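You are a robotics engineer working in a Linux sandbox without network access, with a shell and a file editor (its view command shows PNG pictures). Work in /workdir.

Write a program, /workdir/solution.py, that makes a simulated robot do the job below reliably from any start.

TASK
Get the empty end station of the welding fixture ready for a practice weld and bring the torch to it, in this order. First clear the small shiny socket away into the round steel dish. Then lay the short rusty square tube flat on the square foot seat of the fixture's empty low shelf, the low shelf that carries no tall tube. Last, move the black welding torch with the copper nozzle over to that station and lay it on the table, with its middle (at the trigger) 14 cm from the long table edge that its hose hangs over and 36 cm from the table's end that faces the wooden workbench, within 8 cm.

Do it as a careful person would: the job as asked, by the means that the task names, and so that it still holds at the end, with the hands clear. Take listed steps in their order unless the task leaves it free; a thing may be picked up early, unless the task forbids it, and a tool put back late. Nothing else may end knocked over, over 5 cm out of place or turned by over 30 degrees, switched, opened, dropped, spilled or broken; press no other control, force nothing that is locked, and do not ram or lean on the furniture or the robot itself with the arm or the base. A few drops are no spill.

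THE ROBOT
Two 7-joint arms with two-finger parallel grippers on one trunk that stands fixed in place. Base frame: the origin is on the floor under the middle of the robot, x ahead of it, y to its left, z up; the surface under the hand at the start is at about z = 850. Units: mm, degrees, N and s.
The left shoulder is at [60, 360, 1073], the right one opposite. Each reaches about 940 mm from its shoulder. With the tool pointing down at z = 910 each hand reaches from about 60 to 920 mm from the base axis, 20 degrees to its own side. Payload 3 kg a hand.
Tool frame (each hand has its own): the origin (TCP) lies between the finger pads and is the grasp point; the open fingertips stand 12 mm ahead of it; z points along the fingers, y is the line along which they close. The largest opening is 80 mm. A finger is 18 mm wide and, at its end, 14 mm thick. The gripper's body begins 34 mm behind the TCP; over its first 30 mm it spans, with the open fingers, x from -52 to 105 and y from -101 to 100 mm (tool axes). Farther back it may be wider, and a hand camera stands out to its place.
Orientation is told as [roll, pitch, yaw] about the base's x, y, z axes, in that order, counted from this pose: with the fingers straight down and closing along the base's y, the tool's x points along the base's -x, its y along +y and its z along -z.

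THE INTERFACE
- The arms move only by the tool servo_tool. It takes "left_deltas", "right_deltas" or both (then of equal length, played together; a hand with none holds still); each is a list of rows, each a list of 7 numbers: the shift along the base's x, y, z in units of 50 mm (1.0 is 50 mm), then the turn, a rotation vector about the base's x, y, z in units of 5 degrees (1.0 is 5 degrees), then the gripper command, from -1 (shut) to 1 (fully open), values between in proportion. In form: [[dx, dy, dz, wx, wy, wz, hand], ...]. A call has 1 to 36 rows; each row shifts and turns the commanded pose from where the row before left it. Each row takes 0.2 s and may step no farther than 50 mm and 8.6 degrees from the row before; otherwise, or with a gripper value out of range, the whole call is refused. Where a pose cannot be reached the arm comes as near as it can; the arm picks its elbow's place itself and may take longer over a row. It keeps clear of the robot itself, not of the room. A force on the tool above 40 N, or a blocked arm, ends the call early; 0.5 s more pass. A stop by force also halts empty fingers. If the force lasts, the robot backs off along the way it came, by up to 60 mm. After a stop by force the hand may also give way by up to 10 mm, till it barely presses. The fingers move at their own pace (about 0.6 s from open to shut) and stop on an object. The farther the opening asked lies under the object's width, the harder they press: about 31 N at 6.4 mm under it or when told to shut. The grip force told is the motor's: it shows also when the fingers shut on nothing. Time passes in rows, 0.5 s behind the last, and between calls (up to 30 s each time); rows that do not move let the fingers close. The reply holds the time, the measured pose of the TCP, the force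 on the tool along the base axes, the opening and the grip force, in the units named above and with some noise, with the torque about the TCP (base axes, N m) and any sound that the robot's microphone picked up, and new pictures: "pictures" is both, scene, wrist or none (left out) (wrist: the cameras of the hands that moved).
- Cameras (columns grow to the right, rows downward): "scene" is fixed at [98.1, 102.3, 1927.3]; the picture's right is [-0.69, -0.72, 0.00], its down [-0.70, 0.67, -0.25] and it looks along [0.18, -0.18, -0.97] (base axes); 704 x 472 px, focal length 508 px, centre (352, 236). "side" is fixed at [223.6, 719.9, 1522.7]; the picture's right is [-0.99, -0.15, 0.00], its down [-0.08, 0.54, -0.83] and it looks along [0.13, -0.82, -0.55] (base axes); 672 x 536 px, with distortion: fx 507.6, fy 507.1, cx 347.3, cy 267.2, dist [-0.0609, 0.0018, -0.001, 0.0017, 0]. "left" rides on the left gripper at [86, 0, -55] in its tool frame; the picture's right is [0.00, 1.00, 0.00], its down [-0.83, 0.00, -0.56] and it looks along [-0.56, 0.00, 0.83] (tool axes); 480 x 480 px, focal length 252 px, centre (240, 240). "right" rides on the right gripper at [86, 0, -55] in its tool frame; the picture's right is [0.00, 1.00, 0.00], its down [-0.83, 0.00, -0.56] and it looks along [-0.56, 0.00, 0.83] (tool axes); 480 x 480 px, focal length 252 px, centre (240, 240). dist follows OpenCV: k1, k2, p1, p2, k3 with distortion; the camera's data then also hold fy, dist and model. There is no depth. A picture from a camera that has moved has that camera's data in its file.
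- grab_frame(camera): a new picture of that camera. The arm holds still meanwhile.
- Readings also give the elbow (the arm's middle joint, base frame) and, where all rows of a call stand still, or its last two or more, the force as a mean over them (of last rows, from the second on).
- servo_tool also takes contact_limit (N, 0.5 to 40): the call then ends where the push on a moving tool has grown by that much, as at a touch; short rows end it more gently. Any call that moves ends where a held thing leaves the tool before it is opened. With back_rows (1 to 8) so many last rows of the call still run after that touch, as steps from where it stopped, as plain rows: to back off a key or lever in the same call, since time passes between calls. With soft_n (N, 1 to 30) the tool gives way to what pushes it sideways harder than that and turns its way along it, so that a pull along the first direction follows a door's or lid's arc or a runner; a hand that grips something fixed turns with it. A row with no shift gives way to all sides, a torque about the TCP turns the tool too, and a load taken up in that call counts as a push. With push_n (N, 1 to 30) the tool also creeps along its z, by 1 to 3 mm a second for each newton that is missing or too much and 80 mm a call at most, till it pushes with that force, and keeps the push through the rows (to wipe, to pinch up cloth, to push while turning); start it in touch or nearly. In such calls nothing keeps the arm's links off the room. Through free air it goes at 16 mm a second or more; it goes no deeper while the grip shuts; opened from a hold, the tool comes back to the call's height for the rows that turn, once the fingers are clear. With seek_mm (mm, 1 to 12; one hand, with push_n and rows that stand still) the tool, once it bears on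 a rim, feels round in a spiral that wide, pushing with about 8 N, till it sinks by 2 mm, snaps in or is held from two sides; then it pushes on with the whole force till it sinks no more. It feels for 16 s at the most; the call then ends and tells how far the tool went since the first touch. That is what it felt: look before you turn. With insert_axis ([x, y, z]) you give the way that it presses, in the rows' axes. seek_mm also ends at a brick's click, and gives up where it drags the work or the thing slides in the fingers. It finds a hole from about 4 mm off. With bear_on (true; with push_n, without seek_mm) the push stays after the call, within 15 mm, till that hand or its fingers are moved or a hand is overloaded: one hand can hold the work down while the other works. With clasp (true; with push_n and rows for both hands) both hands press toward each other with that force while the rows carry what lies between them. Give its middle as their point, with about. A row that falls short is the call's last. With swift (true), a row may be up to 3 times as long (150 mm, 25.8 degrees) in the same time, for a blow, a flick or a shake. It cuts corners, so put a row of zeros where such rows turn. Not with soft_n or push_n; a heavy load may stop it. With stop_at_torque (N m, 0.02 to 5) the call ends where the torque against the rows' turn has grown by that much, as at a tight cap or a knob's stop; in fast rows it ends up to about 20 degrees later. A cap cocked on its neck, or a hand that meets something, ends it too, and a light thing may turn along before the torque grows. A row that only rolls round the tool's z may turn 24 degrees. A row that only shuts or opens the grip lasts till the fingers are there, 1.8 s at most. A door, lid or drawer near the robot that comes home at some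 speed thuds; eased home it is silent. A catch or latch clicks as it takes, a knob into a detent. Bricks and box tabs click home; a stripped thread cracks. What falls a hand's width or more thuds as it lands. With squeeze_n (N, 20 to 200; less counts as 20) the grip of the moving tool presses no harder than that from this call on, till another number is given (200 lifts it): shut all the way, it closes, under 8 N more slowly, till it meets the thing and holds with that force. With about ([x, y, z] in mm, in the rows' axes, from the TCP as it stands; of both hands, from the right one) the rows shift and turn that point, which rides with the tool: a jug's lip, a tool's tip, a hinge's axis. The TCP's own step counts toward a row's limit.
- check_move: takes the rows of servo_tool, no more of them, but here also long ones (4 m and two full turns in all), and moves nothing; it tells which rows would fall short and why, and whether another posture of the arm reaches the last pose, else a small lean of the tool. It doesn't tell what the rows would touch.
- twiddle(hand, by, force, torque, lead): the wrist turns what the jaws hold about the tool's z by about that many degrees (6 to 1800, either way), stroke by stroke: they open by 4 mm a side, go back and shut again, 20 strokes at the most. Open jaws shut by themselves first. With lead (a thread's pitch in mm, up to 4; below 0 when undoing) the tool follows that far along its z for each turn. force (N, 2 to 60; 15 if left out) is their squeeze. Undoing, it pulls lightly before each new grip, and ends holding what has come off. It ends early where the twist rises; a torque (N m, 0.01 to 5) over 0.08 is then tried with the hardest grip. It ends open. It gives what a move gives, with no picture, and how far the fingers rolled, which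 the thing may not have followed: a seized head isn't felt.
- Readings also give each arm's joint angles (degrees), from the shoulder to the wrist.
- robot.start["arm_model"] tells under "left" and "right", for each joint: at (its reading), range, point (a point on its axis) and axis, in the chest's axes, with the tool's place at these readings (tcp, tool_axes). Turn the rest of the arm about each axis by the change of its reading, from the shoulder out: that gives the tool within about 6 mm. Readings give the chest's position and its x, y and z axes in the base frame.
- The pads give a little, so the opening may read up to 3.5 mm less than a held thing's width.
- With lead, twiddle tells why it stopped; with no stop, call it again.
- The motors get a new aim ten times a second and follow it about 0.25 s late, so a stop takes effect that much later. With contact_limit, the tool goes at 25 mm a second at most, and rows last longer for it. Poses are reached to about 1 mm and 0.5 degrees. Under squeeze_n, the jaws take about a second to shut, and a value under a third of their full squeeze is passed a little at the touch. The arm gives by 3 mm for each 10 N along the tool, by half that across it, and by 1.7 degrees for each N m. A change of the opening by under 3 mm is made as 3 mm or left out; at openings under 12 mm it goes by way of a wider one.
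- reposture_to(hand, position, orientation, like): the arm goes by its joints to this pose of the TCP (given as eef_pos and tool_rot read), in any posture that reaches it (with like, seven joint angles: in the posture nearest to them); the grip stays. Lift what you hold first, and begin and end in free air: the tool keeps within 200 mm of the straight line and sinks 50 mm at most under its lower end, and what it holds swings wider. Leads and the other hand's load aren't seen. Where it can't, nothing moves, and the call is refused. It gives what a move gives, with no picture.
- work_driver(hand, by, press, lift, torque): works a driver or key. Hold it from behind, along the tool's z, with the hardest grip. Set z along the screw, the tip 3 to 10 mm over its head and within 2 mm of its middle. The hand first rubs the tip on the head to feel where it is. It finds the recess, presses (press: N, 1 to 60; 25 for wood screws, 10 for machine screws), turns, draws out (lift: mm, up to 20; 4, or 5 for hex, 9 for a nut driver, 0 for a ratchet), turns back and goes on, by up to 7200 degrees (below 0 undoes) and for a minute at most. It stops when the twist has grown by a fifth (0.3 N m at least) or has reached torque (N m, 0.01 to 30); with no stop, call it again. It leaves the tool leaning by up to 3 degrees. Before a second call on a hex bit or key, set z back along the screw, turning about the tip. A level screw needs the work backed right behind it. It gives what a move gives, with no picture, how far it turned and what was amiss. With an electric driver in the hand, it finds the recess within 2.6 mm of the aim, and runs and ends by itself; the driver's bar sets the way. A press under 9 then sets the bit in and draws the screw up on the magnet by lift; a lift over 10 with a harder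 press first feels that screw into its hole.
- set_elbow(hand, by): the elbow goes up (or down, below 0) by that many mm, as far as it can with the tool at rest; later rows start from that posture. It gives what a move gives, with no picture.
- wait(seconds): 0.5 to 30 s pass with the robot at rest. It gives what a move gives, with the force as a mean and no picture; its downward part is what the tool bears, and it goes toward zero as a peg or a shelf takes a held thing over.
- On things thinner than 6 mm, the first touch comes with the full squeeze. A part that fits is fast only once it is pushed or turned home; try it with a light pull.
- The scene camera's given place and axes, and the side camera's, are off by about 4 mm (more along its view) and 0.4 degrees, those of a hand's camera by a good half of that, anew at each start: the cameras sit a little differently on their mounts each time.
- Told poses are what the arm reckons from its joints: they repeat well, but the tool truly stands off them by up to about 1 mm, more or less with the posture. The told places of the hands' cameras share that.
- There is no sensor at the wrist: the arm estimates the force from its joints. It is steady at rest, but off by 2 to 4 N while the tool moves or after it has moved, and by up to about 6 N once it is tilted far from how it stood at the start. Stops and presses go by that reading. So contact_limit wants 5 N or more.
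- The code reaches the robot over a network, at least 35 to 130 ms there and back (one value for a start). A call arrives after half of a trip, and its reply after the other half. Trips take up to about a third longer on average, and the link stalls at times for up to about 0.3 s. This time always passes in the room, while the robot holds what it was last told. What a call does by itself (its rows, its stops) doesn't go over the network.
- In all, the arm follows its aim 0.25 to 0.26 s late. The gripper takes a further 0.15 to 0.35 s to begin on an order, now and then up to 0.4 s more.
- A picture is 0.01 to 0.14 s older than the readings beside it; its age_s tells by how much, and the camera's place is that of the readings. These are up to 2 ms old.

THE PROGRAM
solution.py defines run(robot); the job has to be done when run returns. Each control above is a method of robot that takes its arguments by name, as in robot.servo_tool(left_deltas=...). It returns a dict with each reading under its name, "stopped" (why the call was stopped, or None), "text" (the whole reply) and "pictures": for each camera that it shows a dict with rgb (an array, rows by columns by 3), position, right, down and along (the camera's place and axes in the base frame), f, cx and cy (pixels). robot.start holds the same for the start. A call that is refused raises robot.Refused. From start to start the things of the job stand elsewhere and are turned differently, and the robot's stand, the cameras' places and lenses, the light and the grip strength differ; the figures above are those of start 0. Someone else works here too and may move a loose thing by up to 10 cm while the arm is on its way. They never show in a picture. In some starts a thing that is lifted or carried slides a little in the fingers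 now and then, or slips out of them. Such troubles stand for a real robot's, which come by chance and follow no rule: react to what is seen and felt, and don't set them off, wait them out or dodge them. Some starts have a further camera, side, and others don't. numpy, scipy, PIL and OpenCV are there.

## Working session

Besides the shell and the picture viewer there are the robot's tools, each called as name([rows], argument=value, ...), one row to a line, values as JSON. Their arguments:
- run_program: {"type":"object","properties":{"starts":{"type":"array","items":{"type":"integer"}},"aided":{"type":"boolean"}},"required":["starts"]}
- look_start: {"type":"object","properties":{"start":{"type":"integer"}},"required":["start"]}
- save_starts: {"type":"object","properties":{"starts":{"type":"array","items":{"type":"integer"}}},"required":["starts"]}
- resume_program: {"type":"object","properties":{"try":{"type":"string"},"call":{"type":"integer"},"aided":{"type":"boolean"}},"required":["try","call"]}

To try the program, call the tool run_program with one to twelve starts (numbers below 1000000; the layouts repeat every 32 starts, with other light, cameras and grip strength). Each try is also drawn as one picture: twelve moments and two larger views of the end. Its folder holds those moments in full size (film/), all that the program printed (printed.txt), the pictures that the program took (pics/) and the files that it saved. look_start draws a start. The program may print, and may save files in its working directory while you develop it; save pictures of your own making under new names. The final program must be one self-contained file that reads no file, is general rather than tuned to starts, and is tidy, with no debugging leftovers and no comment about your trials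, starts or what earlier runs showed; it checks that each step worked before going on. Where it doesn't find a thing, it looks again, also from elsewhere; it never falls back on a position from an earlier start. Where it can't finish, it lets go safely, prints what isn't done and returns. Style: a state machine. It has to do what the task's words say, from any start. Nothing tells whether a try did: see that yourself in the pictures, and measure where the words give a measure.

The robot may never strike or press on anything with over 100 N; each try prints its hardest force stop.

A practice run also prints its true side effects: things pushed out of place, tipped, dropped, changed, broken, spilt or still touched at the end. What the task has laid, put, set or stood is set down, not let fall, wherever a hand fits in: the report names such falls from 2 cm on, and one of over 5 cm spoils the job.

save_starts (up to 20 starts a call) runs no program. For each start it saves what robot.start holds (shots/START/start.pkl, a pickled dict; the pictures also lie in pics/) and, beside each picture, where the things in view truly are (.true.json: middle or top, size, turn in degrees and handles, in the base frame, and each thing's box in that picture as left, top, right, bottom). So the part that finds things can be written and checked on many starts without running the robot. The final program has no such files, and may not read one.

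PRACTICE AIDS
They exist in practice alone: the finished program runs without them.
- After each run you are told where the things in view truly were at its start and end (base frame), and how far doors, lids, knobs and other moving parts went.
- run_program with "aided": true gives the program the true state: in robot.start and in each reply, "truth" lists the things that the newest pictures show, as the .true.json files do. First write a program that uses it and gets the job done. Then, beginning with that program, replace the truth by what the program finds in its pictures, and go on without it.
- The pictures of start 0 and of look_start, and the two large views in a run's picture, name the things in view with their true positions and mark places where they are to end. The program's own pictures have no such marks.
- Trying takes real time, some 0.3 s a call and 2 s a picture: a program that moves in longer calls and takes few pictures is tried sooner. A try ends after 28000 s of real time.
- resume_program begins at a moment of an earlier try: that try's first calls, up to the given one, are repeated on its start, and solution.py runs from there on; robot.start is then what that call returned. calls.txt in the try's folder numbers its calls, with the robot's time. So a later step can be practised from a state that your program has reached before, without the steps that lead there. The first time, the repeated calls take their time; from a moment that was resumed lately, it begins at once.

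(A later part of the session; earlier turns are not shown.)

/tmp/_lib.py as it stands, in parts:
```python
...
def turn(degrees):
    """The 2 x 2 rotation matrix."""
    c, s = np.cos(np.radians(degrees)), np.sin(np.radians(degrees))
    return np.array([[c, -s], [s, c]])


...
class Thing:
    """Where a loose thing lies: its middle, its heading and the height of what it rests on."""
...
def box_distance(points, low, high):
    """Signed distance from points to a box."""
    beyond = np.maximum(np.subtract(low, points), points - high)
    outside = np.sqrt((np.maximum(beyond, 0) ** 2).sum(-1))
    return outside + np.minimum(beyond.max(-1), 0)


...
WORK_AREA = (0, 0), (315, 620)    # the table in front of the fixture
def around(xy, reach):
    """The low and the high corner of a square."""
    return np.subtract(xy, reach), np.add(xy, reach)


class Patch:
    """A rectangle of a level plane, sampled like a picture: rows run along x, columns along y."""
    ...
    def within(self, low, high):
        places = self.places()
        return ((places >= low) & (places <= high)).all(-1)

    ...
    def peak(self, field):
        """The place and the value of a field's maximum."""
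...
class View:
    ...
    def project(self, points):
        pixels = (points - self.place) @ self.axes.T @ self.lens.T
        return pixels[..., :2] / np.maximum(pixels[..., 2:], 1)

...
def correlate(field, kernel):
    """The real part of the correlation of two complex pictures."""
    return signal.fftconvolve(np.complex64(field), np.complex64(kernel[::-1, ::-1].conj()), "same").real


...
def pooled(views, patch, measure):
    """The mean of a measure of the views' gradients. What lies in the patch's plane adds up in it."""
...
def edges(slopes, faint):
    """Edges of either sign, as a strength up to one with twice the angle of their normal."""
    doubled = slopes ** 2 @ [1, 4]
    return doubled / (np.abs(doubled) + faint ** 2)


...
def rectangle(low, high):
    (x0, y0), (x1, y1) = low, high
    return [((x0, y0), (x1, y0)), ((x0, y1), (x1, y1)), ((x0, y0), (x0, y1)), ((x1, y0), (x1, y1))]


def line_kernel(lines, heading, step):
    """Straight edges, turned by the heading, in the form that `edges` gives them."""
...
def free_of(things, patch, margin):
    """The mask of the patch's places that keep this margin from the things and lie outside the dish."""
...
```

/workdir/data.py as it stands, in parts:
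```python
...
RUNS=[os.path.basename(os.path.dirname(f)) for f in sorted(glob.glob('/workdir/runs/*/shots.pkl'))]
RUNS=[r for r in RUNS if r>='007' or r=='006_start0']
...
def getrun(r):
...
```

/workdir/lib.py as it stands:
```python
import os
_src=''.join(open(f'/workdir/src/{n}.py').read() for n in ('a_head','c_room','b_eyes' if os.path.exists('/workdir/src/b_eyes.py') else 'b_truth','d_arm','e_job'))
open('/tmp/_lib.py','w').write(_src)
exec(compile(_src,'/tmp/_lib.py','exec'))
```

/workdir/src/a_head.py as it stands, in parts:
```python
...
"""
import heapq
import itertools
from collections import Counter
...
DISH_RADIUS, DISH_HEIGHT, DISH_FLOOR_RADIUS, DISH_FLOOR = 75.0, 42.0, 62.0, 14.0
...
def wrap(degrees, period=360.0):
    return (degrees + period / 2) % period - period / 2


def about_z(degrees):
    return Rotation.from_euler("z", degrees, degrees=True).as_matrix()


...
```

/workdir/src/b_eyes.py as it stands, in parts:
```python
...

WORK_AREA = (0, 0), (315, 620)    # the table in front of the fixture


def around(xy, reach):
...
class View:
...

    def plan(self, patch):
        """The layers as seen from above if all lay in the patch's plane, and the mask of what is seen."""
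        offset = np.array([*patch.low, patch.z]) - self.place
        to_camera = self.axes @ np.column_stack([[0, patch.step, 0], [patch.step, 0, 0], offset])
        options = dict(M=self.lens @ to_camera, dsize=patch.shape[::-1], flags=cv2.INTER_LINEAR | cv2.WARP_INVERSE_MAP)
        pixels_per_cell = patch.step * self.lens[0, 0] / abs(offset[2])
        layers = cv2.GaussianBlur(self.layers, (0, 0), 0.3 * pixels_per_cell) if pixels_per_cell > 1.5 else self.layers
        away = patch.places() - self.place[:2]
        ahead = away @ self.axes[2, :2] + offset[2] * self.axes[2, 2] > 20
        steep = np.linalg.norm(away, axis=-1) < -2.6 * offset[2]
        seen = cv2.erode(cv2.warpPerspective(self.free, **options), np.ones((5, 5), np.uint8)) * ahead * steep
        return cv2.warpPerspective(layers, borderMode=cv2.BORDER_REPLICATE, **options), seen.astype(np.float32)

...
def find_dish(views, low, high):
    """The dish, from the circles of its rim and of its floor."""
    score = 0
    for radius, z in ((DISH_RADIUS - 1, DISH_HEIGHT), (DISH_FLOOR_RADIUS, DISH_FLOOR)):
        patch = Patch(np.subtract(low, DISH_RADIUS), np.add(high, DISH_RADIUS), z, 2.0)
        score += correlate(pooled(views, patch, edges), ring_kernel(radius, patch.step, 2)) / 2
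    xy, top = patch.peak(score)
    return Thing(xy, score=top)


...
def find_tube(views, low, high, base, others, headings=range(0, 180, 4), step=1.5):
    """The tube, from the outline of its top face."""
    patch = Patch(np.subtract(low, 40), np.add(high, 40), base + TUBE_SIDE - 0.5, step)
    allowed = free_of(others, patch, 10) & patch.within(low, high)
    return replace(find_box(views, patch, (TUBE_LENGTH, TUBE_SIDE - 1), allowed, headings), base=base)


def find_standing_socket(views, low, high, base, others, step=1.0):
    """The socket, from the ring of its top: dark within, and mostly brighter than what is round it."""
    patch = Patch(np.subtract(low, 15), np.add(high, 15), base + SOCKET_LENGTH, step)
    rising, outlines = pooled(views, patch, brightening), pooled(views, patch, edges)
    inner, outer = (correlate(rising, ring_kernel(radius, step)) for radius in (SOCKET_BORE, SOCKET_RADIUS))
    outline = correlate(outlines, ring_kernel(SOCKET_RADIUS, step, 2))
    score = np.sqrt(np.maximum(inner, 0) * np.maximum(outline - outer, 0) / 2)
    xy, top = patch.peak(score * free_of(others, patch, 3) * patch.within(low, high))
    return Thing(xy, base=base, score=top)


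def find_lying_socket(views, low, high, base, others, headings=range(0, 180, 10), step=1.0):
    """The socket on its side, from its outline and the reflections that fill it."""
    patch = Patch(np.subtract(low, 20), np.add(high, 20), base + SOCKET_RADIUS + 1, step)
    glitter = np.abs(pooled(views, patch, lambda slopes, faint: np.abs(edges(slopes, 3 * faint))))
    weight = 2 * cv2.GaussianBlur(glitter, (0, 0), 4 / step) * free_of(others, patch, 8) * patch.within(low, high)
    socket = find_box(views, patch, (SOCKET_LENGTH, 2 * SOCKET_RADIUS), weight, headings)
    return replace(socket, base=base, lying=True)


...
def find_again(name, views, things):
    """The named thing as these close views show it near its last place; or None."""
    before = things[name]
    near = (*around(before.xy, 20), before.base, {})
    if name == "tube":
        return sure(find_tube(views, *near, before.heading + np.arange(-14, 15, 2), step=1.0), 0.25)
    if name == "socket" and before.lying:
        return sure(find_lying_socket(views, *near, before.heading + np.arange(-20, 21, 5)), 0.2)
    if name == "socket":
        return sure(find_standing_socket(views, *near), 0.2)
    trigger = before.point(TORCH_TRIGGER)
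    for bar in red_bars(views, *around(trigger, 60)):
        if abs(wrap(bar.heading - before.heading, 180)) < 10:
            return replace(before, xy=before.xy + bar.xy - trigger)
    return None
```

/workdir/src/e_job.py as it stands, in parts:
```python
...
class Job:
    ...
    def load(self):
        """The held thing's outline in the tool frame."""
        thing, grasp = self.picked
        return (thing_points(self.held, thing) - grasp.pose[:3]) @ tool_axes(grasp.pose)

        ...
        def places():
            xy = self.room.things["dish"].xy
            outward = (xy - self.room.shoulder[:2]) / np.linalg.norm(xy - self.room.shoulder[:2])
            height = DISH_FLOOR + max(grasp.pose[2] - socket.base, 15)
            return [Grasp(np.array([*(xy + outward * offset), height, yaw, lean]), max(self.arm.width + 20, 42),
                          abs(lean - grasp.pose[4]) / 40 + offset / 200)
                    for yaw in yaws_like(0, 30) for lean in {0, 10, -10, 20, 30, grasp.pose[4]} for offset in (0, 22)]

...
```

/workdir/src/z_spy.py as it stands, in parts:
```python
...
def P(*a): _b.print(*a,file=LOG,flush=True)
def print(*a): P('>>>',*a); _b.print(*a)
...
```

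```bash
cd /workdir && cat data.py && grep -nE 'STATE|truth (so|di)|>>>|find_lying|   pic' runs/019_start96/log.txt | cut -c1-100 | sed -n '/STATE survey/,$p' | awk '/ pic /{printf "%s ",$3; next}{print}' | head -60
```

```text
from dev import *
from lib import *
import lib,glob,os,time
RUNS=[os.path.basename(os.path.dirname(f)) for f in sorted(glob.glob('/workdir/runs/*/shots.pkl'))]
RUNS=[r for r in RUNS if r>='007' or r=='006_start0']
class FakeArm:
    def __init__(s,frame): s.frame=frame
def mkview(s,frame,mount=np.zeros(6)): return View(s['pic'],s['last']['right_gripper_width']).located(frame,mount)
BASE=Frame(np.array([0,0,850.]))
NAMES={'socket':'socket','dish':'steel parts dish','tube':'rusty tube end','torch':'welding torch'}
def getrun(r):
    S=shots(r); c=corner(S); f=f'/tmp/cal_{r}.pkl'
    if not os.path.exists(f):
        e=Eyes(FakeArm(Frame(c.copy()))); e.calibrate([mkview(s,e.arm.frame) for s in S if s['tag']=='calibrate'])
        pickle.dump((e.mount,e.arm.frame.origin,e.arm.frame.yaw),open(f,'wb'))
    m,o,y=pickle.load(open(f,'rb')); fr=Frame(o,y)
    groups=[]
    for i,s in enumerate(S):
        s['i']=i; s['view']=mkview(s,fr,m); s['T']={}
        for n,tn in NAMES.items():
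            t=s['truth'][tn]; p=np.array(t['centre'])-c
            if n=='torch': h=t['yaw']-125.6; th=Thing(p[:2]-turn(h)@[36.8,30.7],h)
            else: th=Thing(p[:2],t['yaw'],t['foot_top_z'][0]-850,0,t['tilt']>45)
            th.tilt=t['tilt']; s['T'][n]=th
        if groups and groups[-1][-1]['tag']==s['tag']: groups[-1].append(s)
        else: groups.append([s])
    return S,groups
39:STATE survey
10 11 12 13 14 15 60:     find_lying_socket 6 ([154.1, 122.0], 120.0, 14.0, '0.02')
16 17 18 75:      truth so [43.0, 238.0, 56.0] 19.0 0
77:      truth so [153.0, 182.0, 117.0] -17.0 56
79:      truth so [153.0, 182.0, 47.0] -17.0 57
81:      truth so [127.0, 169.0, 8.0] 33.0 90
84:STATE survey
19 20 21 22 23 24 104:     find_lying_socket 6 ([154.1, 122.4], 120.0, 14.0, '0.02')
106:     find_lying_socket 6 ([120.9, 173.9], 90.0, 0.0, '0.16')
25 26 27 28 29 30 31 122:     find_lying_socket 7 ([151.4, 131.6], 130.0, 14.0, '0.02')
124:     find_lying_socket 7 ([129.6, 170.1], 130.0, 0.0, '0.13')
32 33 34 35 36 37 38 140:     find_lying_socket 7 ([47.0, 44.5], 130.0, 14.0, '0.02')
142:     find_lying_socket 7 ([260.4, 370.4], 170.0, 0.0, '0.10')
144:STATE miss
145:>>> the socket is not to be seen
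147:STATE survey
39 40 41 42 43 44 167:     find_lying_socket 6 ([149.4, 145.2], 140.0, 14.0, '0.03')
169:     find_lying_socket 6 ([121.2, 173.8], 100.0, 0.0, '0.16')
171:STATE pick_socket
45 46 177:     find_lying_socket 2 ([113.5, 170.1], 90.0, 0.0, '0.13')
179:>>> pick_socket: the socket does not show where it was seen
180:STATE recover
182:STATE survey
47 48 49 50 51 52 202:     find_lying_socket 6 ([149.2, 145.2], 140.0, 14.0, '0.03')
204:     find_lying_socket 6 ([121.4, 173.2], 90.0, 0.0, '0.16')
206:STATE pick_socket
53 54 212:     find_lying_socket 2 ([112.1, 170.6], 80.0, 0.0, '0.13')
55 215:     find_lying_socket 1 ([120.4, 169.4], 105.0, 0.0, '0.13')
219:>>> pick_socket: the hand met something on its way down to the socket
220:STATE recover
223:STATE survey
56 57 58 59 60 61 243:     find_lying_socket 6 ([148.9, 145.3], 140.0, 14.0, '0.03')
245:     find_lying_socket 6 ([126.4, 172.9], 130.0, 0.0, '0.17')
247:STATE pick_socket
62 63 254:     find_lying_socket 2 ([126.0, 170.8], 125.0, 0.0, '0.15')
256:>>> pick_socket: the socket does not show where it was seen
257:STATE recover
259:STATE survey
64 65 66 67 68 69 279:     find_lying_socket 6 ([149.0, 145.0], 140.0, 14.0, '0.03')
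281:     find_lying_socket 6 ([126.4, 172.1], 130.0, 0.0, '0.16')
70 71 72 73 74 75 76 297:     find_lying_socket 7 ([54.3, 37.9], 140.0, 14.0, '0.02')
299:     find_lying_socket 7 ([124.3, 172.1], 120.0, 0.0, '0.14')
77 78 79 80 81 82 83 315:     find_lying_socket 7 ([149.4, 51.6], 50.0, 14.0, '0.03')
317:     find_lying_socket 7 ([268.5, 367.4], 100.0, 0.0, '0.11')
319:STATE miss
320:>>> the socket is not to be seen
322:STATE survey
84 85 86 87 88 89 342:     find_lying_socket 6 ([148.7, 145.3], 140.0, 14.0, '0.03')
344:     find_lying_socket 6 ([121.2, 174.0], 90.0, 0.0, '0.15')
90 91 92 93 94 95 96 360:     find_lying_socket 7 ([154.0, 127.7], 130.0, 14.0, '0.03')
362:     find_lying_socket 7 ([126.7, 173.6], 130.0, 0.0, '0.14')
97 98 99 100 101 102 103 378:     find_lying_socket 7 ([151.0, 52.9], 40.0, 14.0, '0.02')
380:     find_lying_socket 7 ([269.5, 367.4], 100.0, 0.0, '0.10')
382:>>> too many times in the state miss
383:STATE give_up
385:STATE finish
388:>>> Not done: the socket is not seen in the dish.
```

```bash
cd /workdir && cat > lying.py <<'EOF'
from data import *
def cases():
    out=[]
    for r in RUNS:
        try: S,G=getrun(r)
        except Exception as e: continue
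        if not any(s['T']['socket'].lying and s['T']['socket'].base<6 for s in S): continue
        for g in G:
            if g[0]['tag'] not in('survey','pick_socket'): continue
            gs=[g[i:i+k] for i,k in (((0,6),(6,7),(13,7)) if g[0]['tag']=='survey' else ((0,2),(2,1)))]
            for h in gs:
                if h and h[-1]['T']['socket'].lying and h[-1]['T']['socket'].base<6 and h[0]['T']['socket'].lying: out.append((r,h))
    return out
if __name__=='__main__':
    C=cases(); pickle.dump([(r,[s['i'] for s in h]) for r,h in C],open('/tmp/lying.pkl','wb'))
    seen=set(); rows=[]
    for r,h in C:
        so=h[-1]['T']['socket']; key=(r,h[0]['tag'],len(h))
        print(r,h[0]['tag'],[s['i'] for s in h],so.xy,so.heading,round(np.linalg.norm(so.xy-h[-1]['T']['dish'].xy)))
EOF
python3 lying.py | awk '{k=$1; c[k]++; if(c[k]<=3)print}'; python3 - <<'EOF'
from data import *
rows=[]
for r,ids in (('019_start96',[19,22,23,24,27,28,45,46,55,62]),('019_start99',None),('019_start102',None)):
    S,G=getrun(r)
    if ids is None:
        L=[s for s in S if s['T']['socket'].lying and s['T']['socket'].base<6]; ids=[L[k]['i'] for k in (0,3,4,5,6,7,-4,-3,-2,-1)]
    row=[]
    for i in ids:
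        s=S[i]; so=s['T']['socket']; p=Patch(*around(so.xy,35),10.5,0.5); v=s['view']
        px=v.project(np.dstack([p.places(),np.full(p.shape,10.5)])).astype(np.float32)
        im=cv2.remap(s['pic']['rgb'][...,::-1].copy(),px[...,0],px[...,1],cv2.INTER_CUBIC); im=np.uint8(255*(im/255.)**0.7)
        cv2.putText(im,str(i),(2,14),0,0.5,(0,255,255),1); row.append(im)
    rows.append(np.hstack(row))
cv2.imwrite('v/ly.png',np.vstack(rows))
EOF
```

```text
009_start34 survey [19, 20, 21, 22, 23, 24] [100. 332.] 86.0 270
009_start34 survey [25, 26, 27, 28] [100. 332.] 86.0 270
009_start50 survey [19, 20, 21, 22, 23, 24] [ 49. 270.] 95.0 147
009_start50 survey [25, 26, 27, 28, 29, 30, 31] [ 49. 270.] 95.0 147
009_start50 survey [32, 33, 34, 35, 36, 37, 38] [ 49. 270.] 95.0 147
010_start34 survey [19, 20, 21, 22, 23, 24] [ 92. 327.] 155.0 267
010_start34 pick_socket [25, 26] [ 92. 327.] 155.0 267
010_start34 pick_socket [27] [155. 362.] 153.0 295
010_start36 survey [19, 20, 21, 22, 23, 24] [ 82. 205.] -50.0 111
010_start36 pick_socket [25, 26] [ 82. 205.] -50.0 111
010_start36 pick_socket [27] [ 82. 205.] -50.0 111
010_start50 survey [19, 20, 21, 22, 23, 24] [ 83. 245.] 6.0 118
010_start50 pick_socket [25, 26] [ 83. 245.] 6.0 118
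010_start50 pick_socket [27] [ 83. 245.] 6.0 118
012_start103 survey [19, 20, 21, 22, 23, 24] [208. 129.] 68.0 132
012_start103 pick_socket [25, 26] [208. 129.] 68.0 132
012_start103 pick_socket [27] [208. 129.] 68.0 132
019_start102 survey [19, 20, 21, 22, 23, 24] [133. 188.] 138.0 118
019_start102 pick_socket [25, 26] [133. 188.] 138.0 118
019_start102 pick_socket [27] [133. 188.] 138.0 118
019_start96 survey [19, 20, 21, 22, 23, 24] [127. 169.] 33.0 82
019_start96 survey [25, 26, 27, 28, 29, 30, 31] [127. 169.] 33.0 82
019_start96 survey [32, 33, 34, 35, 36, 37, 38] [127. 169.] 33.0 82
019_start99 survey [19, 20, 21, 22, 23, 24] [161. 153.] 80.0 94
019_start99 pick_socket [25, 26] [161. 153.] 80.0 94
019_start99 survey [27, 28, 29, 30, 31, 32] [161. 153.] 80.0 94
```

View /workdir/v/ly.png

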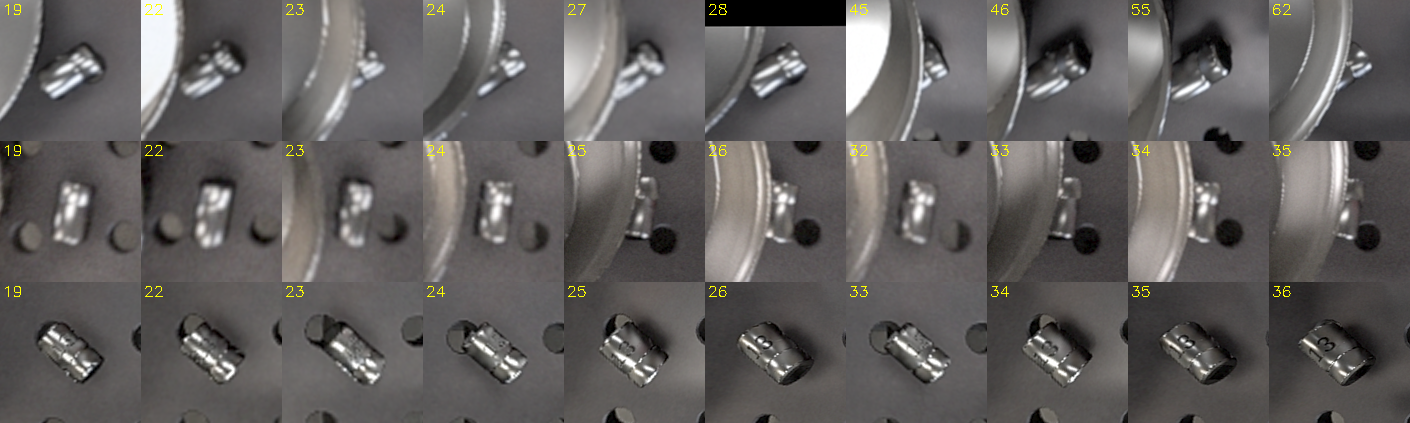

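```bash
cd /workdir && cp src/b_eyes.py /tmp/b_eyes_v2.py && cat > t_g.py <<'EOF'
from data import *
import sys
L=pickle.load(open('/tmp/lying.pkl','rb')); cache={}
def run(r):
    if r not in cache: cache[r]=getrun(r)[0]
    return cache[r]
def evaluate(f=None):
    f=f or lib.find_lying_socket; last=None; E=[]
    for r,ids in L:
        S=run(r); h=[S[i] for i in ids]; so=h[-1]['T']['socket']; T=h[-1]['T']; V=[s['view'] for s in h]
        if np.linalg.norm(h[0]['T']['socket'].xy-so.xy)>2 or len(ids)==4: continue
        if len(ids)<3: t=f(V,*around(so.xy+[2,-1],20),0.0,{'dish':T['dish']},so.heading+90+np.arange(-23,24,5))
        else: t=f(V,*around(so.xy,60),0.0,{k:T[k] for k in('dish','torch','tube')})
        e=np.linalg.norm(t.xy-so.xy); dh=wrap(t.heading-so.heading-90,180); E.append((len(ids),e,abs(dh),t.score))
        if r!=last: print('\n',r[:3]+r[9:],end=' '); last=r; k=0
        k+=1
        if k<=9: print('%d:%.0f/%.0f/%.2f'%(len(ids),e,dh,t.score),end=' ')
    E=np.array(E); print()
    for n in (1,2,6,7): m=E[E[:,0]==n]; print(n,len(m),'err',np.percentile(m[:,1],[50,90]).round(1),'head',np.percentile(m[:,2],[50,90]).round(0),'score',np.percentile(m[:,3],[0,10,50]).round(2))
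if __name__=='__main__': evaluate()
EOF
python3 t_g.py; python3 - <<'EOF'
p='/workdir/src/b_eyes.py'; s=open(p).read()
s=s.replace('''    def plan(self, patch):''','''    def past(self, things):
        """This view without what the dish, if it is among these things, hides in it."""
        view = copy.copy(self)
        if "dish" in things:
            circle = np.array([about_z(angle)[0] for angle in range(0, 360, 10)])
            rims = np.vstack([circle * (radius + 1) + [*things["dish"].xy, z] for radius, z in DISH_RINGS])
            view.free = cv2.fillConvexPoly(self.free.copy(), cv2.convexHull(np.int32(self.project(rims))), 0)
        return view

    def plan(self, patch):''')
s=s.replace("for radius, z in ((DISH_RADIUS - 1, DISH_HEIGHT), (DISH_FLOOR_RADIUS, DISH_FLOOR)):","for radius, z in DISH_RINGS:")
s=s.replace('''WORK_AREA = (0, 0), (315, 620)    # the table in front of the fixture
''','''WORK_AREA = (0, 0), (315, 620)    # the table in front of the fixture
DISH_RINGS = (DISH_RADIUS - 1, DISH_HEIGHT), (DISH_FLOOR_RADIUS, DISH_FLOOR)
''')
s=s.replace('''    """The tube, from the outline of its top face."""
''','''    """The tube, from the outline of its top face."""
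    views = [view.past(others) for view in views]
''')
s=s.replace('''mostly brighter than what is round it."""
''','''mostly brighter than what is round it."""
    views = [view.past(others) for view in views]
''')
s=s.replace('''the reflections that fill it."""
''','''the reflections that fill it."""
    views = [view.past(others) for view in views]
''')
s=s.replace('''    near = (*around(before.xy, 20), before.base, {})
''','''    near = (*around(before.xy, 20), before.base, {} if before.base else {"dish": things["dish"]})
''')
open(p,'w').write(s)
p='/workdir/src/a_head.py'; s=open(p).read()
s=s.replace("import heapq\n","import copy\nimport heapq\n"); open(p,'w').write(s)
EOF
python3 t_g.py
```

```text
 00934 6:1/4/0.43 
 00950 6:1/-5/0.27 7:1/-5/0.17 7:1/-5/0.30 
 01034 6:3/5/0.30 2:4/2/0.39 1:20/22/0.04 6:2/-3/0.23 7:2/7/0.21 7:8/7/0.17 
 01036 6:1/60/0.23 2:3/22/0.20 1:5/22/0.22 
 01050 6:5/4/0.24 2:4/2/0.35 1:6/2/0.32 
 012103 6:3/2/0.26 2:4/2/0.37 1:5/-8/0.33 
 019102 6:2/-8/0.22 2:4/-13/0.25 1:2/-8/0.26 6:4/-8/0.21 2:4/-13/0.24 1:4/-8/0.26 
 01996 6:8/-33/0.16 7:3/7/0.13 7:74/-13/0.08 2:2/-8/0.11 6:7/-33/0.17 2:3/-3/0.16 1:2/-8/0.14 6:4/7/0.17 2:2/2/0.15 
 01999 6:2/0/0.21 2:1/2/0.18 6:2/0/0.21 2:1/2/0.17 1:5/-23/0.10 
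1 8 err [4.9 9.8] head [ 8. 22.] score [0.04 0.08 0.24]
2 11 err [3.4 4. ] head [ 2. 13.] score [0.11 0.15 0.2 ]
6 15 err [2.7 6. ] head [ 5. 33.] score [0.16 0.16 0.22]
7 8 err [ 3.5 73.8] head [ 7. 16.] score [0.08 0.09 0.15]

 00934 6:1/4/0.43 
 00950 6:1/5/0.28 7:1/-5/0.18 7:1/-5/0.31 
 01034 6:3/5/0.30 2:4/2/0.39 1:20/22/0.04 6:2/-3/0.23 7:2/7/0.21 7:8/7/0.17 
 01036 6:1/60/0.24 2:3/22/0.22 1:5/22/0.21 
 01050 6:5/4/0.25 2:4/2/0.36 1:6/2/0.36 
 012103 6:3/2/0.26 2:4/2/0.37 1:5/-8/0.33 
 019102 6:2/-8/0.23 2:4/-13/0.25 1:2/-8/0.26 6:4/-8/0.21 2:4/-13/0.24 1:4/-8/0.26 
 01996 6:4/17/0.22 7:3/17/0.22 7:1/-3/0.12 2:6/-18/0.17 6:4/17/0.21 2:4/-3/0.19 1:2/-13/0.14 6:3/17/0.24 2:3/-8/0.18 
 01999 6:2/0/0.22 2:17/-18/0.13 6:2/0/0.23 2:16/-18/0.13 1:16/-23/0.11 
1 8 err [ 5.1 16.8] head [10. 22.] score [0.04 0.09 0.23]
2 11 err [ 3.8 16.3] head [13. 18.] score [0.13 0.13 0.22]
6 15 err [2.7 4. ] head [ 5. 17.] score [0.21 0.22 0.24]
7 8 err [1.8 4.7] head [ 7. 17.] score [0.11 0.12 0.19]
```

```bash
cd /workdir && cat > t_h.py <<'EOF'
from t_g import *
def body_kernel(heading,step,L=14,W=9.5,band=6):
    size=int(26/step); p=np.moveaxis(np.mgrid[-size:size+1,-size:size+1],0,-1)*step@turn(heading)
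    d=box_distance(p,(-L,-W),(L,W)); inside=np.clip(0.5-d/2,0,1); rim=np.clip(0.5-(d-band)/2,0,1)-inside
    return inside/inside.sum(),rim/rim.sum()
def make(z=12,k=3,streak=0.5,rimw=1.0,box=0):
    def f(views,low,high,base,others,headings=range(0,180,10),step=1.0):
        views=[v.past(others) for v in views]
        patch=Patch(np.subtract(low,25),np.add(high,25),base+z,step)
        field=pooled(views,patch,lambda s,f:edges(s,k*f)); glit=np.abs(pooled(views,patch,lambda s,f:np.abs(edges(s,k*f))))
        ok=free_of(others,patch,8)*patch.within(low,high); fits=[]
        for h in headings:
            i,r=body_kernel(h,step)
            sc=correlate(glit,i-rimw*r)+streak*correlate(field,-i*np.exp(2j*np.radians(h)))
            xy,top=patch.peak(sc*ok); fits.append(Thing(xy,h,base,top,True))
        return max(fits,key=lambda t:t.score)
    return f
if __name__=='__main__':
    for kw in (dict(z=12,k=3,streak=0.0),dict(z=12,k=3,streak=0.5),dict(z=12,k=1.5,streak=0.5),dict(z=9.5,k=2,streak=0.5)):
        print(kw); evaluate(make(**kw))
EOF
python3 t_h.py
```

```text
{'z': 12, 'k': 3, 'streak': 0.0}

 00934 6:0/4/0.30 
 00950 6:1/-5/0.28 7:64/85/0.19 7:1/-5/0.26 
 01034 6:1/5/0.33 2:3/2/0.31 1:22/2/0.09 6:0/7/0.30 7:0/-3/0.28 7:1/-3/0.30 
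 01036 6:1/70/0.30 2:1/22/0.27 1:11/-23/0.29 
 01050 6:1/-6/0.31 2:16/7/0.32 1:14/7/0.36 
 012103 6:10/-68/0.27 2:6/-3/0.32 1:5/2/0.29 
 019102 6:4/2/0.31 2:7/-3/0.24 1:5/-8/0.24 6:9/72/0.31 2:5/2/0.24 1:5/-8/0.24 
 01996 6:4/7/0.33 7:3/-3/0.31 7:3/17/0.26 2:1/-8/0.23 6:3/-3/0.34 2:9/2/0.26 1:9/2/0.21 6:2/-3/0.33 2:4/17/0.34 
 01999 6:2/0/0.26 2:6/-3/0.25 6:2/0/0.26 2:7/2/0.24 1:13/22/0.29 
1 8 err [10.4 16.2] head [ 8. 22.] score [0.09 0.17 0.27]
2 11 err [5.8 9.4] head [ 3. 17.] score [0.23 0.24 0.26]
6 15 err [1.9 7.4] head [ 5. 69.] score [0.26 0.27 0.31]
7 8 err [ 3.  21.7] head [ 4. 37.] score [0.19 0.24 0.27]
{'z': 12, 'k': 3, 'streak': 0.5}

 00934 6:0/4/0.43 
 00950 6:0/5/0.38 7:1/-5/0.24 7:1/5/0.35 
 01034 6:1/5/0.48 2:4/2/0.44 1:21/2/0.12 6:0/7/0.44 7:0/-3/0.39 7:1/-3/0.41 
 01036 6:1/70/0.29 2:2/22/0.29 1:11/-18/0.28 
 01050 6:1/-6/0.46 2:2/2/0.43 1:13/7/0.44 
 012103 6:5/2/0.33 2:4/7/0.42 1:5/2/0.40 
 019102 6:2/2/0.42 2:1/-3/0.35 1:4/2/0.29 6:2/2/0.43 2:0/-3/0.36 1:4/2/0.28 
 01996 6:1/-3/0.41 7:1/-3/0.40 7:3/-3/0.32 2:0/-8/0.30 6:1/-3/0.43 2:3/-8/0.34 1:1/2/0.23 6:1/-3/0.43 2:3/2/0.42 
 01999 6:2/0/0.33 2:5/-3/0.28 6:2/0/0.32 2:6/-3/0.28 1:13/22/0.31 
1 8 err [ 8.  15.6] head [ 2. 19.] score [0.12 0.2  0.29]
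2 11 err [2.6 5.4] head [3. 8.] score [0.28 0.28 0.35]
6 15 err [1.1 2. ] head [3. 7.] score [0.29 0.33 0.42]
7 8 err [0.9 2.7] head [3. 5.] score [0.24 0.3  0.37]
{'z': 12, 'k': 1.5, 'streak': 0.5}

 00934 6:0/4/0.44 
 00950 6:0/5/0.44 7:1/5/0.28 7:0/5/0.41 
 01034 6:2/5/0.46 2:4/2/0.49 1:21/2/0.18 6:1/7/0.43 7:1/-3/0.40 7:2/-3/0.43 
 01036 6:2/60/0.30 2:1/22/0.30 1:14/-3/0.33 
 01050 6:1/-6/0.49 2:3/2/0.48 1:13/7/0.52 
 012103 6:5/2/0.39 2:4/7/0.50 1:5/7/0.51 
 019102 6:2/2/0.44 2:2/-3/0.41 1:14/2/0.39 6:2/2/0.45 2:2/2/0.42 1:4/2/0.35 
 01996 6:2/-3/0.41 7:1/-3/0.38 7:3/-3/0.33 2:1/-8/0.38 6:2/-3/0.41 2:3/-8/0.42 1:1/2/0.36 6:2/-3/0.42 2:3/2/0.47 
 01999 6:2/0/0.36 2:6/2/0.35 6:2/0/0.35 2:7/2/0.35 1:13/12/0.40 
1 8 err [13.2 16.2] head [2. 8.] score [0.18 0.29 0.38]
2 11 err [3.3 6.3] head [2. 8.] score [0.3  0.35 0.42]
6 15 err [2.1 2.3] head [3. 7.] score [0.3  0.35 0.42]
7 8 err [1.1 3.3] head [3. 5.] score [0.28 0.32 0.38]
{'z': 9.5, 'k': 2, 'streak': 0.5}

 00934 6:1/4/0.45 
 00950 6:1/5/0.43 7:1/5/0.28 7:1/5/0.41 
 01034 6:2/5/0.47 2:6/2/0.47 1:20/2/0.19 6:1/7/0.42 7:1/7/0.40 7:2/7/0.40 
 01036 6:2/60/0.30 2:1/22/0.29 1:16/-3/0.31 
 01050 6:1/-6/0.46 2:4/2/0.47 1:15/7/0.50 
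 012103 6:6/2/0.39 2:6/7/0.48 1:8/7/0.46 
 019102 6:3/2/0.43 2:5/2/0.39 1:12/-3/0.36 6:3/2/0.44 2:5/2/0.40 1:6/2/0.32 
 01996 6:2/-3/0.40 7:2/-3/0.37 7:3/-3/0.34 2:4/-8/0.35 6:3/-3/0.40 2:5/-8/0.39 1:3/2/0.30 6:2/-3/0.41 2:4/2/0.46 
 01999 6:2/0/0.38 2:7/-3/0.34 6:1/0/0.37 2:8/2/0.33 1:15/17/0.36 
1 8 err [13.7 17.2] head [ 3. 10.] score [0.19 0.26 0.34]
2 11 err [5.4 7. ] head [2. 8.] score [0.29 0.33 0.39]
6 15 err [2.1 3.9] head [3. 7.] score [0.3  0.37 0.41]
7 8 err [2. 3.] head [4. 7.] score [0.28 0.32 0.38]
```

```bash
cd /workdir && cat > t_i.py <<'EOF'
from t_h import *
from multiprocessing import Pool
def make2(power,z=12,k=3,streak=0.5):
    def f(views,low,high,base,others,headings=range(0,180,10),step=1.0):
        views=[v.past(others) for v in views]
        patch=Patch(np.subtract(low,25),np.add(high,25),base+z,step)
        field=pooled(views,patch,lambda s,f:edges(s,k*f)); glit=np.abs(pooled(views,patch,lambda s,f:np.abs(edges(s,k*f))))
        e=pooled(views,patch,edges); sides=rectangle((-14,-9.5),(14,9.5))
        ok=free_of(others,patch,8)*patch.within(low,high); fits=[]
        for h in headings:
            i,r=body_kernel(h,step)
            sc=np.maximum(correlate(glit,i-r)+streak*correlate(field,-i*np.exp(2j*np.radians(h))),0)
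            if power:
                b=np.sqrt(np.maximum([correlate(e,line_kernel([s],h,step)) for s in sides],0)).mean(0)**2
                sc=sc**(1-power)*b**power
            xy,top=patch.peak(sc*ok); fits.append(Thing(xy,h,base,top,True))
        return max(fits,key=lambda t:t.score)
    return f
FS={'old':lib.find_lying_socket,'new':make2(0),'mix':make2(0.4)}
def one(r):
    try: S,G=getrun(r)
    except Exception: return []
    out=[]; did=set()
    for g in G:
        if g[0]['tag']!='survey' or len(g)<6: continue
        h=g[:6]; T=h[-1]['T']; so=T['socket']; V=[s['view'] for s in h]
        if np.linalg.norm(h[0]['T']['socket'].xy-so.xy)>2: continue
        ind=so.base>6
        kind='dishlying' if ind and so.lying else 'table_neg' if ind else 'dish_neg'
        if kind in did and kind!='dishlying': continue
        did.add(kind)
        oth={k:T[k] for k in('dish','torch','tube') if T[k].base<30}
        if kind=='table_neg': R={n:f(V,WORK_AREA[0],np.subtract(WORK_AREA[1],22),0.0,oth) for n,f in FS.items()}
        else: R={n:f(V,*around(T['dish'].xy,54),14.0,{}) for n,f in FS.items()}
        out.append((kind,r,{n:(t.score,np.linalg.norm(t.xy-so.xy),t.xy.round()) for n,t in R.items()}))
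    return out
if __name__=='__main__':
    evaluate(FS['mix'])
    with Pool(2) as P: O=sum(P.map(one,[r for r in RUNS if r[:3] in('009','010','011','012','013','019')]),[])
    pickle.dump(O,open('/tmp/O.pkl','wb'))
    for kind in('table_neg','dish_neg','dishlying'):
        for n in FS:
            X=sorted([(round(o[2][n][0],2),round(o[2][n][1]),o[1][:3]+o[1][9:],o[2][n][2].tolist()) for o in O if o[0]==kind],reverse=kind!='dishlying')
            print(kind,n,len(X),[x[0] for x in X][:12],X[:2] if kind!='dishlying' else [x[1] for x in X])
EOF
time timeout 570 python3 t_i.py
```

```text
 00934 6:0/4/0.41 
 00950 6:0/-5/0.35 7:1/-5/0.25 7:0/-5/0.33 
 01034 6:3/5/0.36 2:3/2/0.41 1:20/2/0.12 6:2/7/0.34 7:2/7/0.32 7:1/7/0.29 
 01036 6:1/60/0.26 2:2/22/0.25 1:12/-23/0.25 
 01050 6:3/4/0.33 2:3/2/0.41 1:4/2/0.40 
 012103 6:2/2/0.31 2:3/2/0.41 1:4/2/0.38 
 019102 6:0/2/0.31 2:1/-3/0.33 1:2/-3/0.29 6:3/2/0.31 2:1/-8/0.32 1:2/-8/0.29 
 01996 6:2/-3/0.29 7:2/7/0.30 7:1/-3/0.24 2:1/-8/0.27 6:3/7/0.30 2:1/-3/0.28 1:1/-8/0.25 6:3/7/0.31 2:2/2/0.29 
 01999 6:1/0/0.30 2:1/2/0.18 6:2/0/0.30 2:1/-3/0.17 1:12/22/0.20 
1 8 err [ 4.3 14.6] head [ 6. 22.] score [0.12 0.18 0.27]
2 11 err [1.2 3.1] head [3. 8.] score [0.17 0.18 0.29]
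6 15 err [1.7 3.2] head [4. 7.] score [0.26 0.29 0.31]
7 8 err [1.5 2.4] head [7. 9.] score [0.23 0.24 0.29]
table_neg old 16 [0.15, 0.14, 0.13, 0.12, 0.12, 0.12, 0.12, 0.12, 0.11, 0.11, 0.1, 0.1] [(0.15, 270, '01183', [275.0, 376.0]), (0.14, 349, '01184', [288.0, 387.0])]
table_neg new 16 [0.29, 0.28, 0.28, 0.27, 0.27, 0.27, 0.27, 0.27, 0.26, 0.26, 0.26, 0.26] [(0.29, 161, '01296', [267.0, 32.0]), (0.28, 172, '012104', [268.0, 32.0])]
table_neg mix 16 [0.19, 0.19, 0.19, 0.18, 0.18, 0.18, 0.18, 0.18, 0.18, 0.18, 0.18, 0.17] [(0.19, 270, '01183', [275.0, 376.0]), (0.19, 172, '012104', [267.0, 30.0])]
dish_neg old 32 [0.03, 0.03, 0.03, 0.03, 0.03, 0.03, 0.03, 0.03, 0.03, 0.03, 0.03, 0.03] [(0.03, 278, '01183', [117.0, 84.0]), (0.03, 275, '01188', [197.0, 101.0])]
dish_neg new 32 [0.23, 0.23, 0.22, 0.18, 0.18, 0.18, 0.18, 0.17, 0.17, 0.17, 0.17, 0.17] [(0.23, 236, '01173', [125.0, 106.0]), (0.23, 215, '012101', [111.0, 123.0])]
dish_neg mix 32 [0.12, 0.12, 0.11, 0.11, 0.11, 0.11, 0.11, 0.1, 0.1, 0.1, 0.1, 0.1] [(0.12, 210, '013101', [112.0, 129.0]), (0.12, 210, '012101', [112.0, 129.0])]
dishlying old 23 [0.06, 0.06, 0.07, 0.11, 0.11, 0.12, 0.15, 0.15, 0.15, 0.15, 0.15, 0.16] [7, 8, 6, 1, 3, 0, 1, 1, 1, 2, 2, 1, 1, 2, 3, 1, 1, 1, 1, 1, 1, 1, 1]
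dishlying new 23 [0.17, 0.18, 0.21, 0.21, 0.22, 0.22, 0.22, 0.22, 0.22, 0.22, 0.22, 0.23] [0, 3, 1, 7, 1, 1, 1, 1, 1, 1, 2, 2, 0, 1, 1, 1, 1, 1, 0, 1, 1, 1, 1]
dishlying mix 23 [0.15, 0.15, 0.15, 0.2, 0.2, 0.2, 0.23, 0.23, 0.23, 0.23, 0.24, 0.24] [6, 6, 7, 1, 1, 2, 0, 1, 2, 2, 1, 1, 1, 2, 2, 2, 1, 1, 1, 1, 1, 1, 1]
real	2m20.806s
user	3m37.221s
sys	0m21.020s
```

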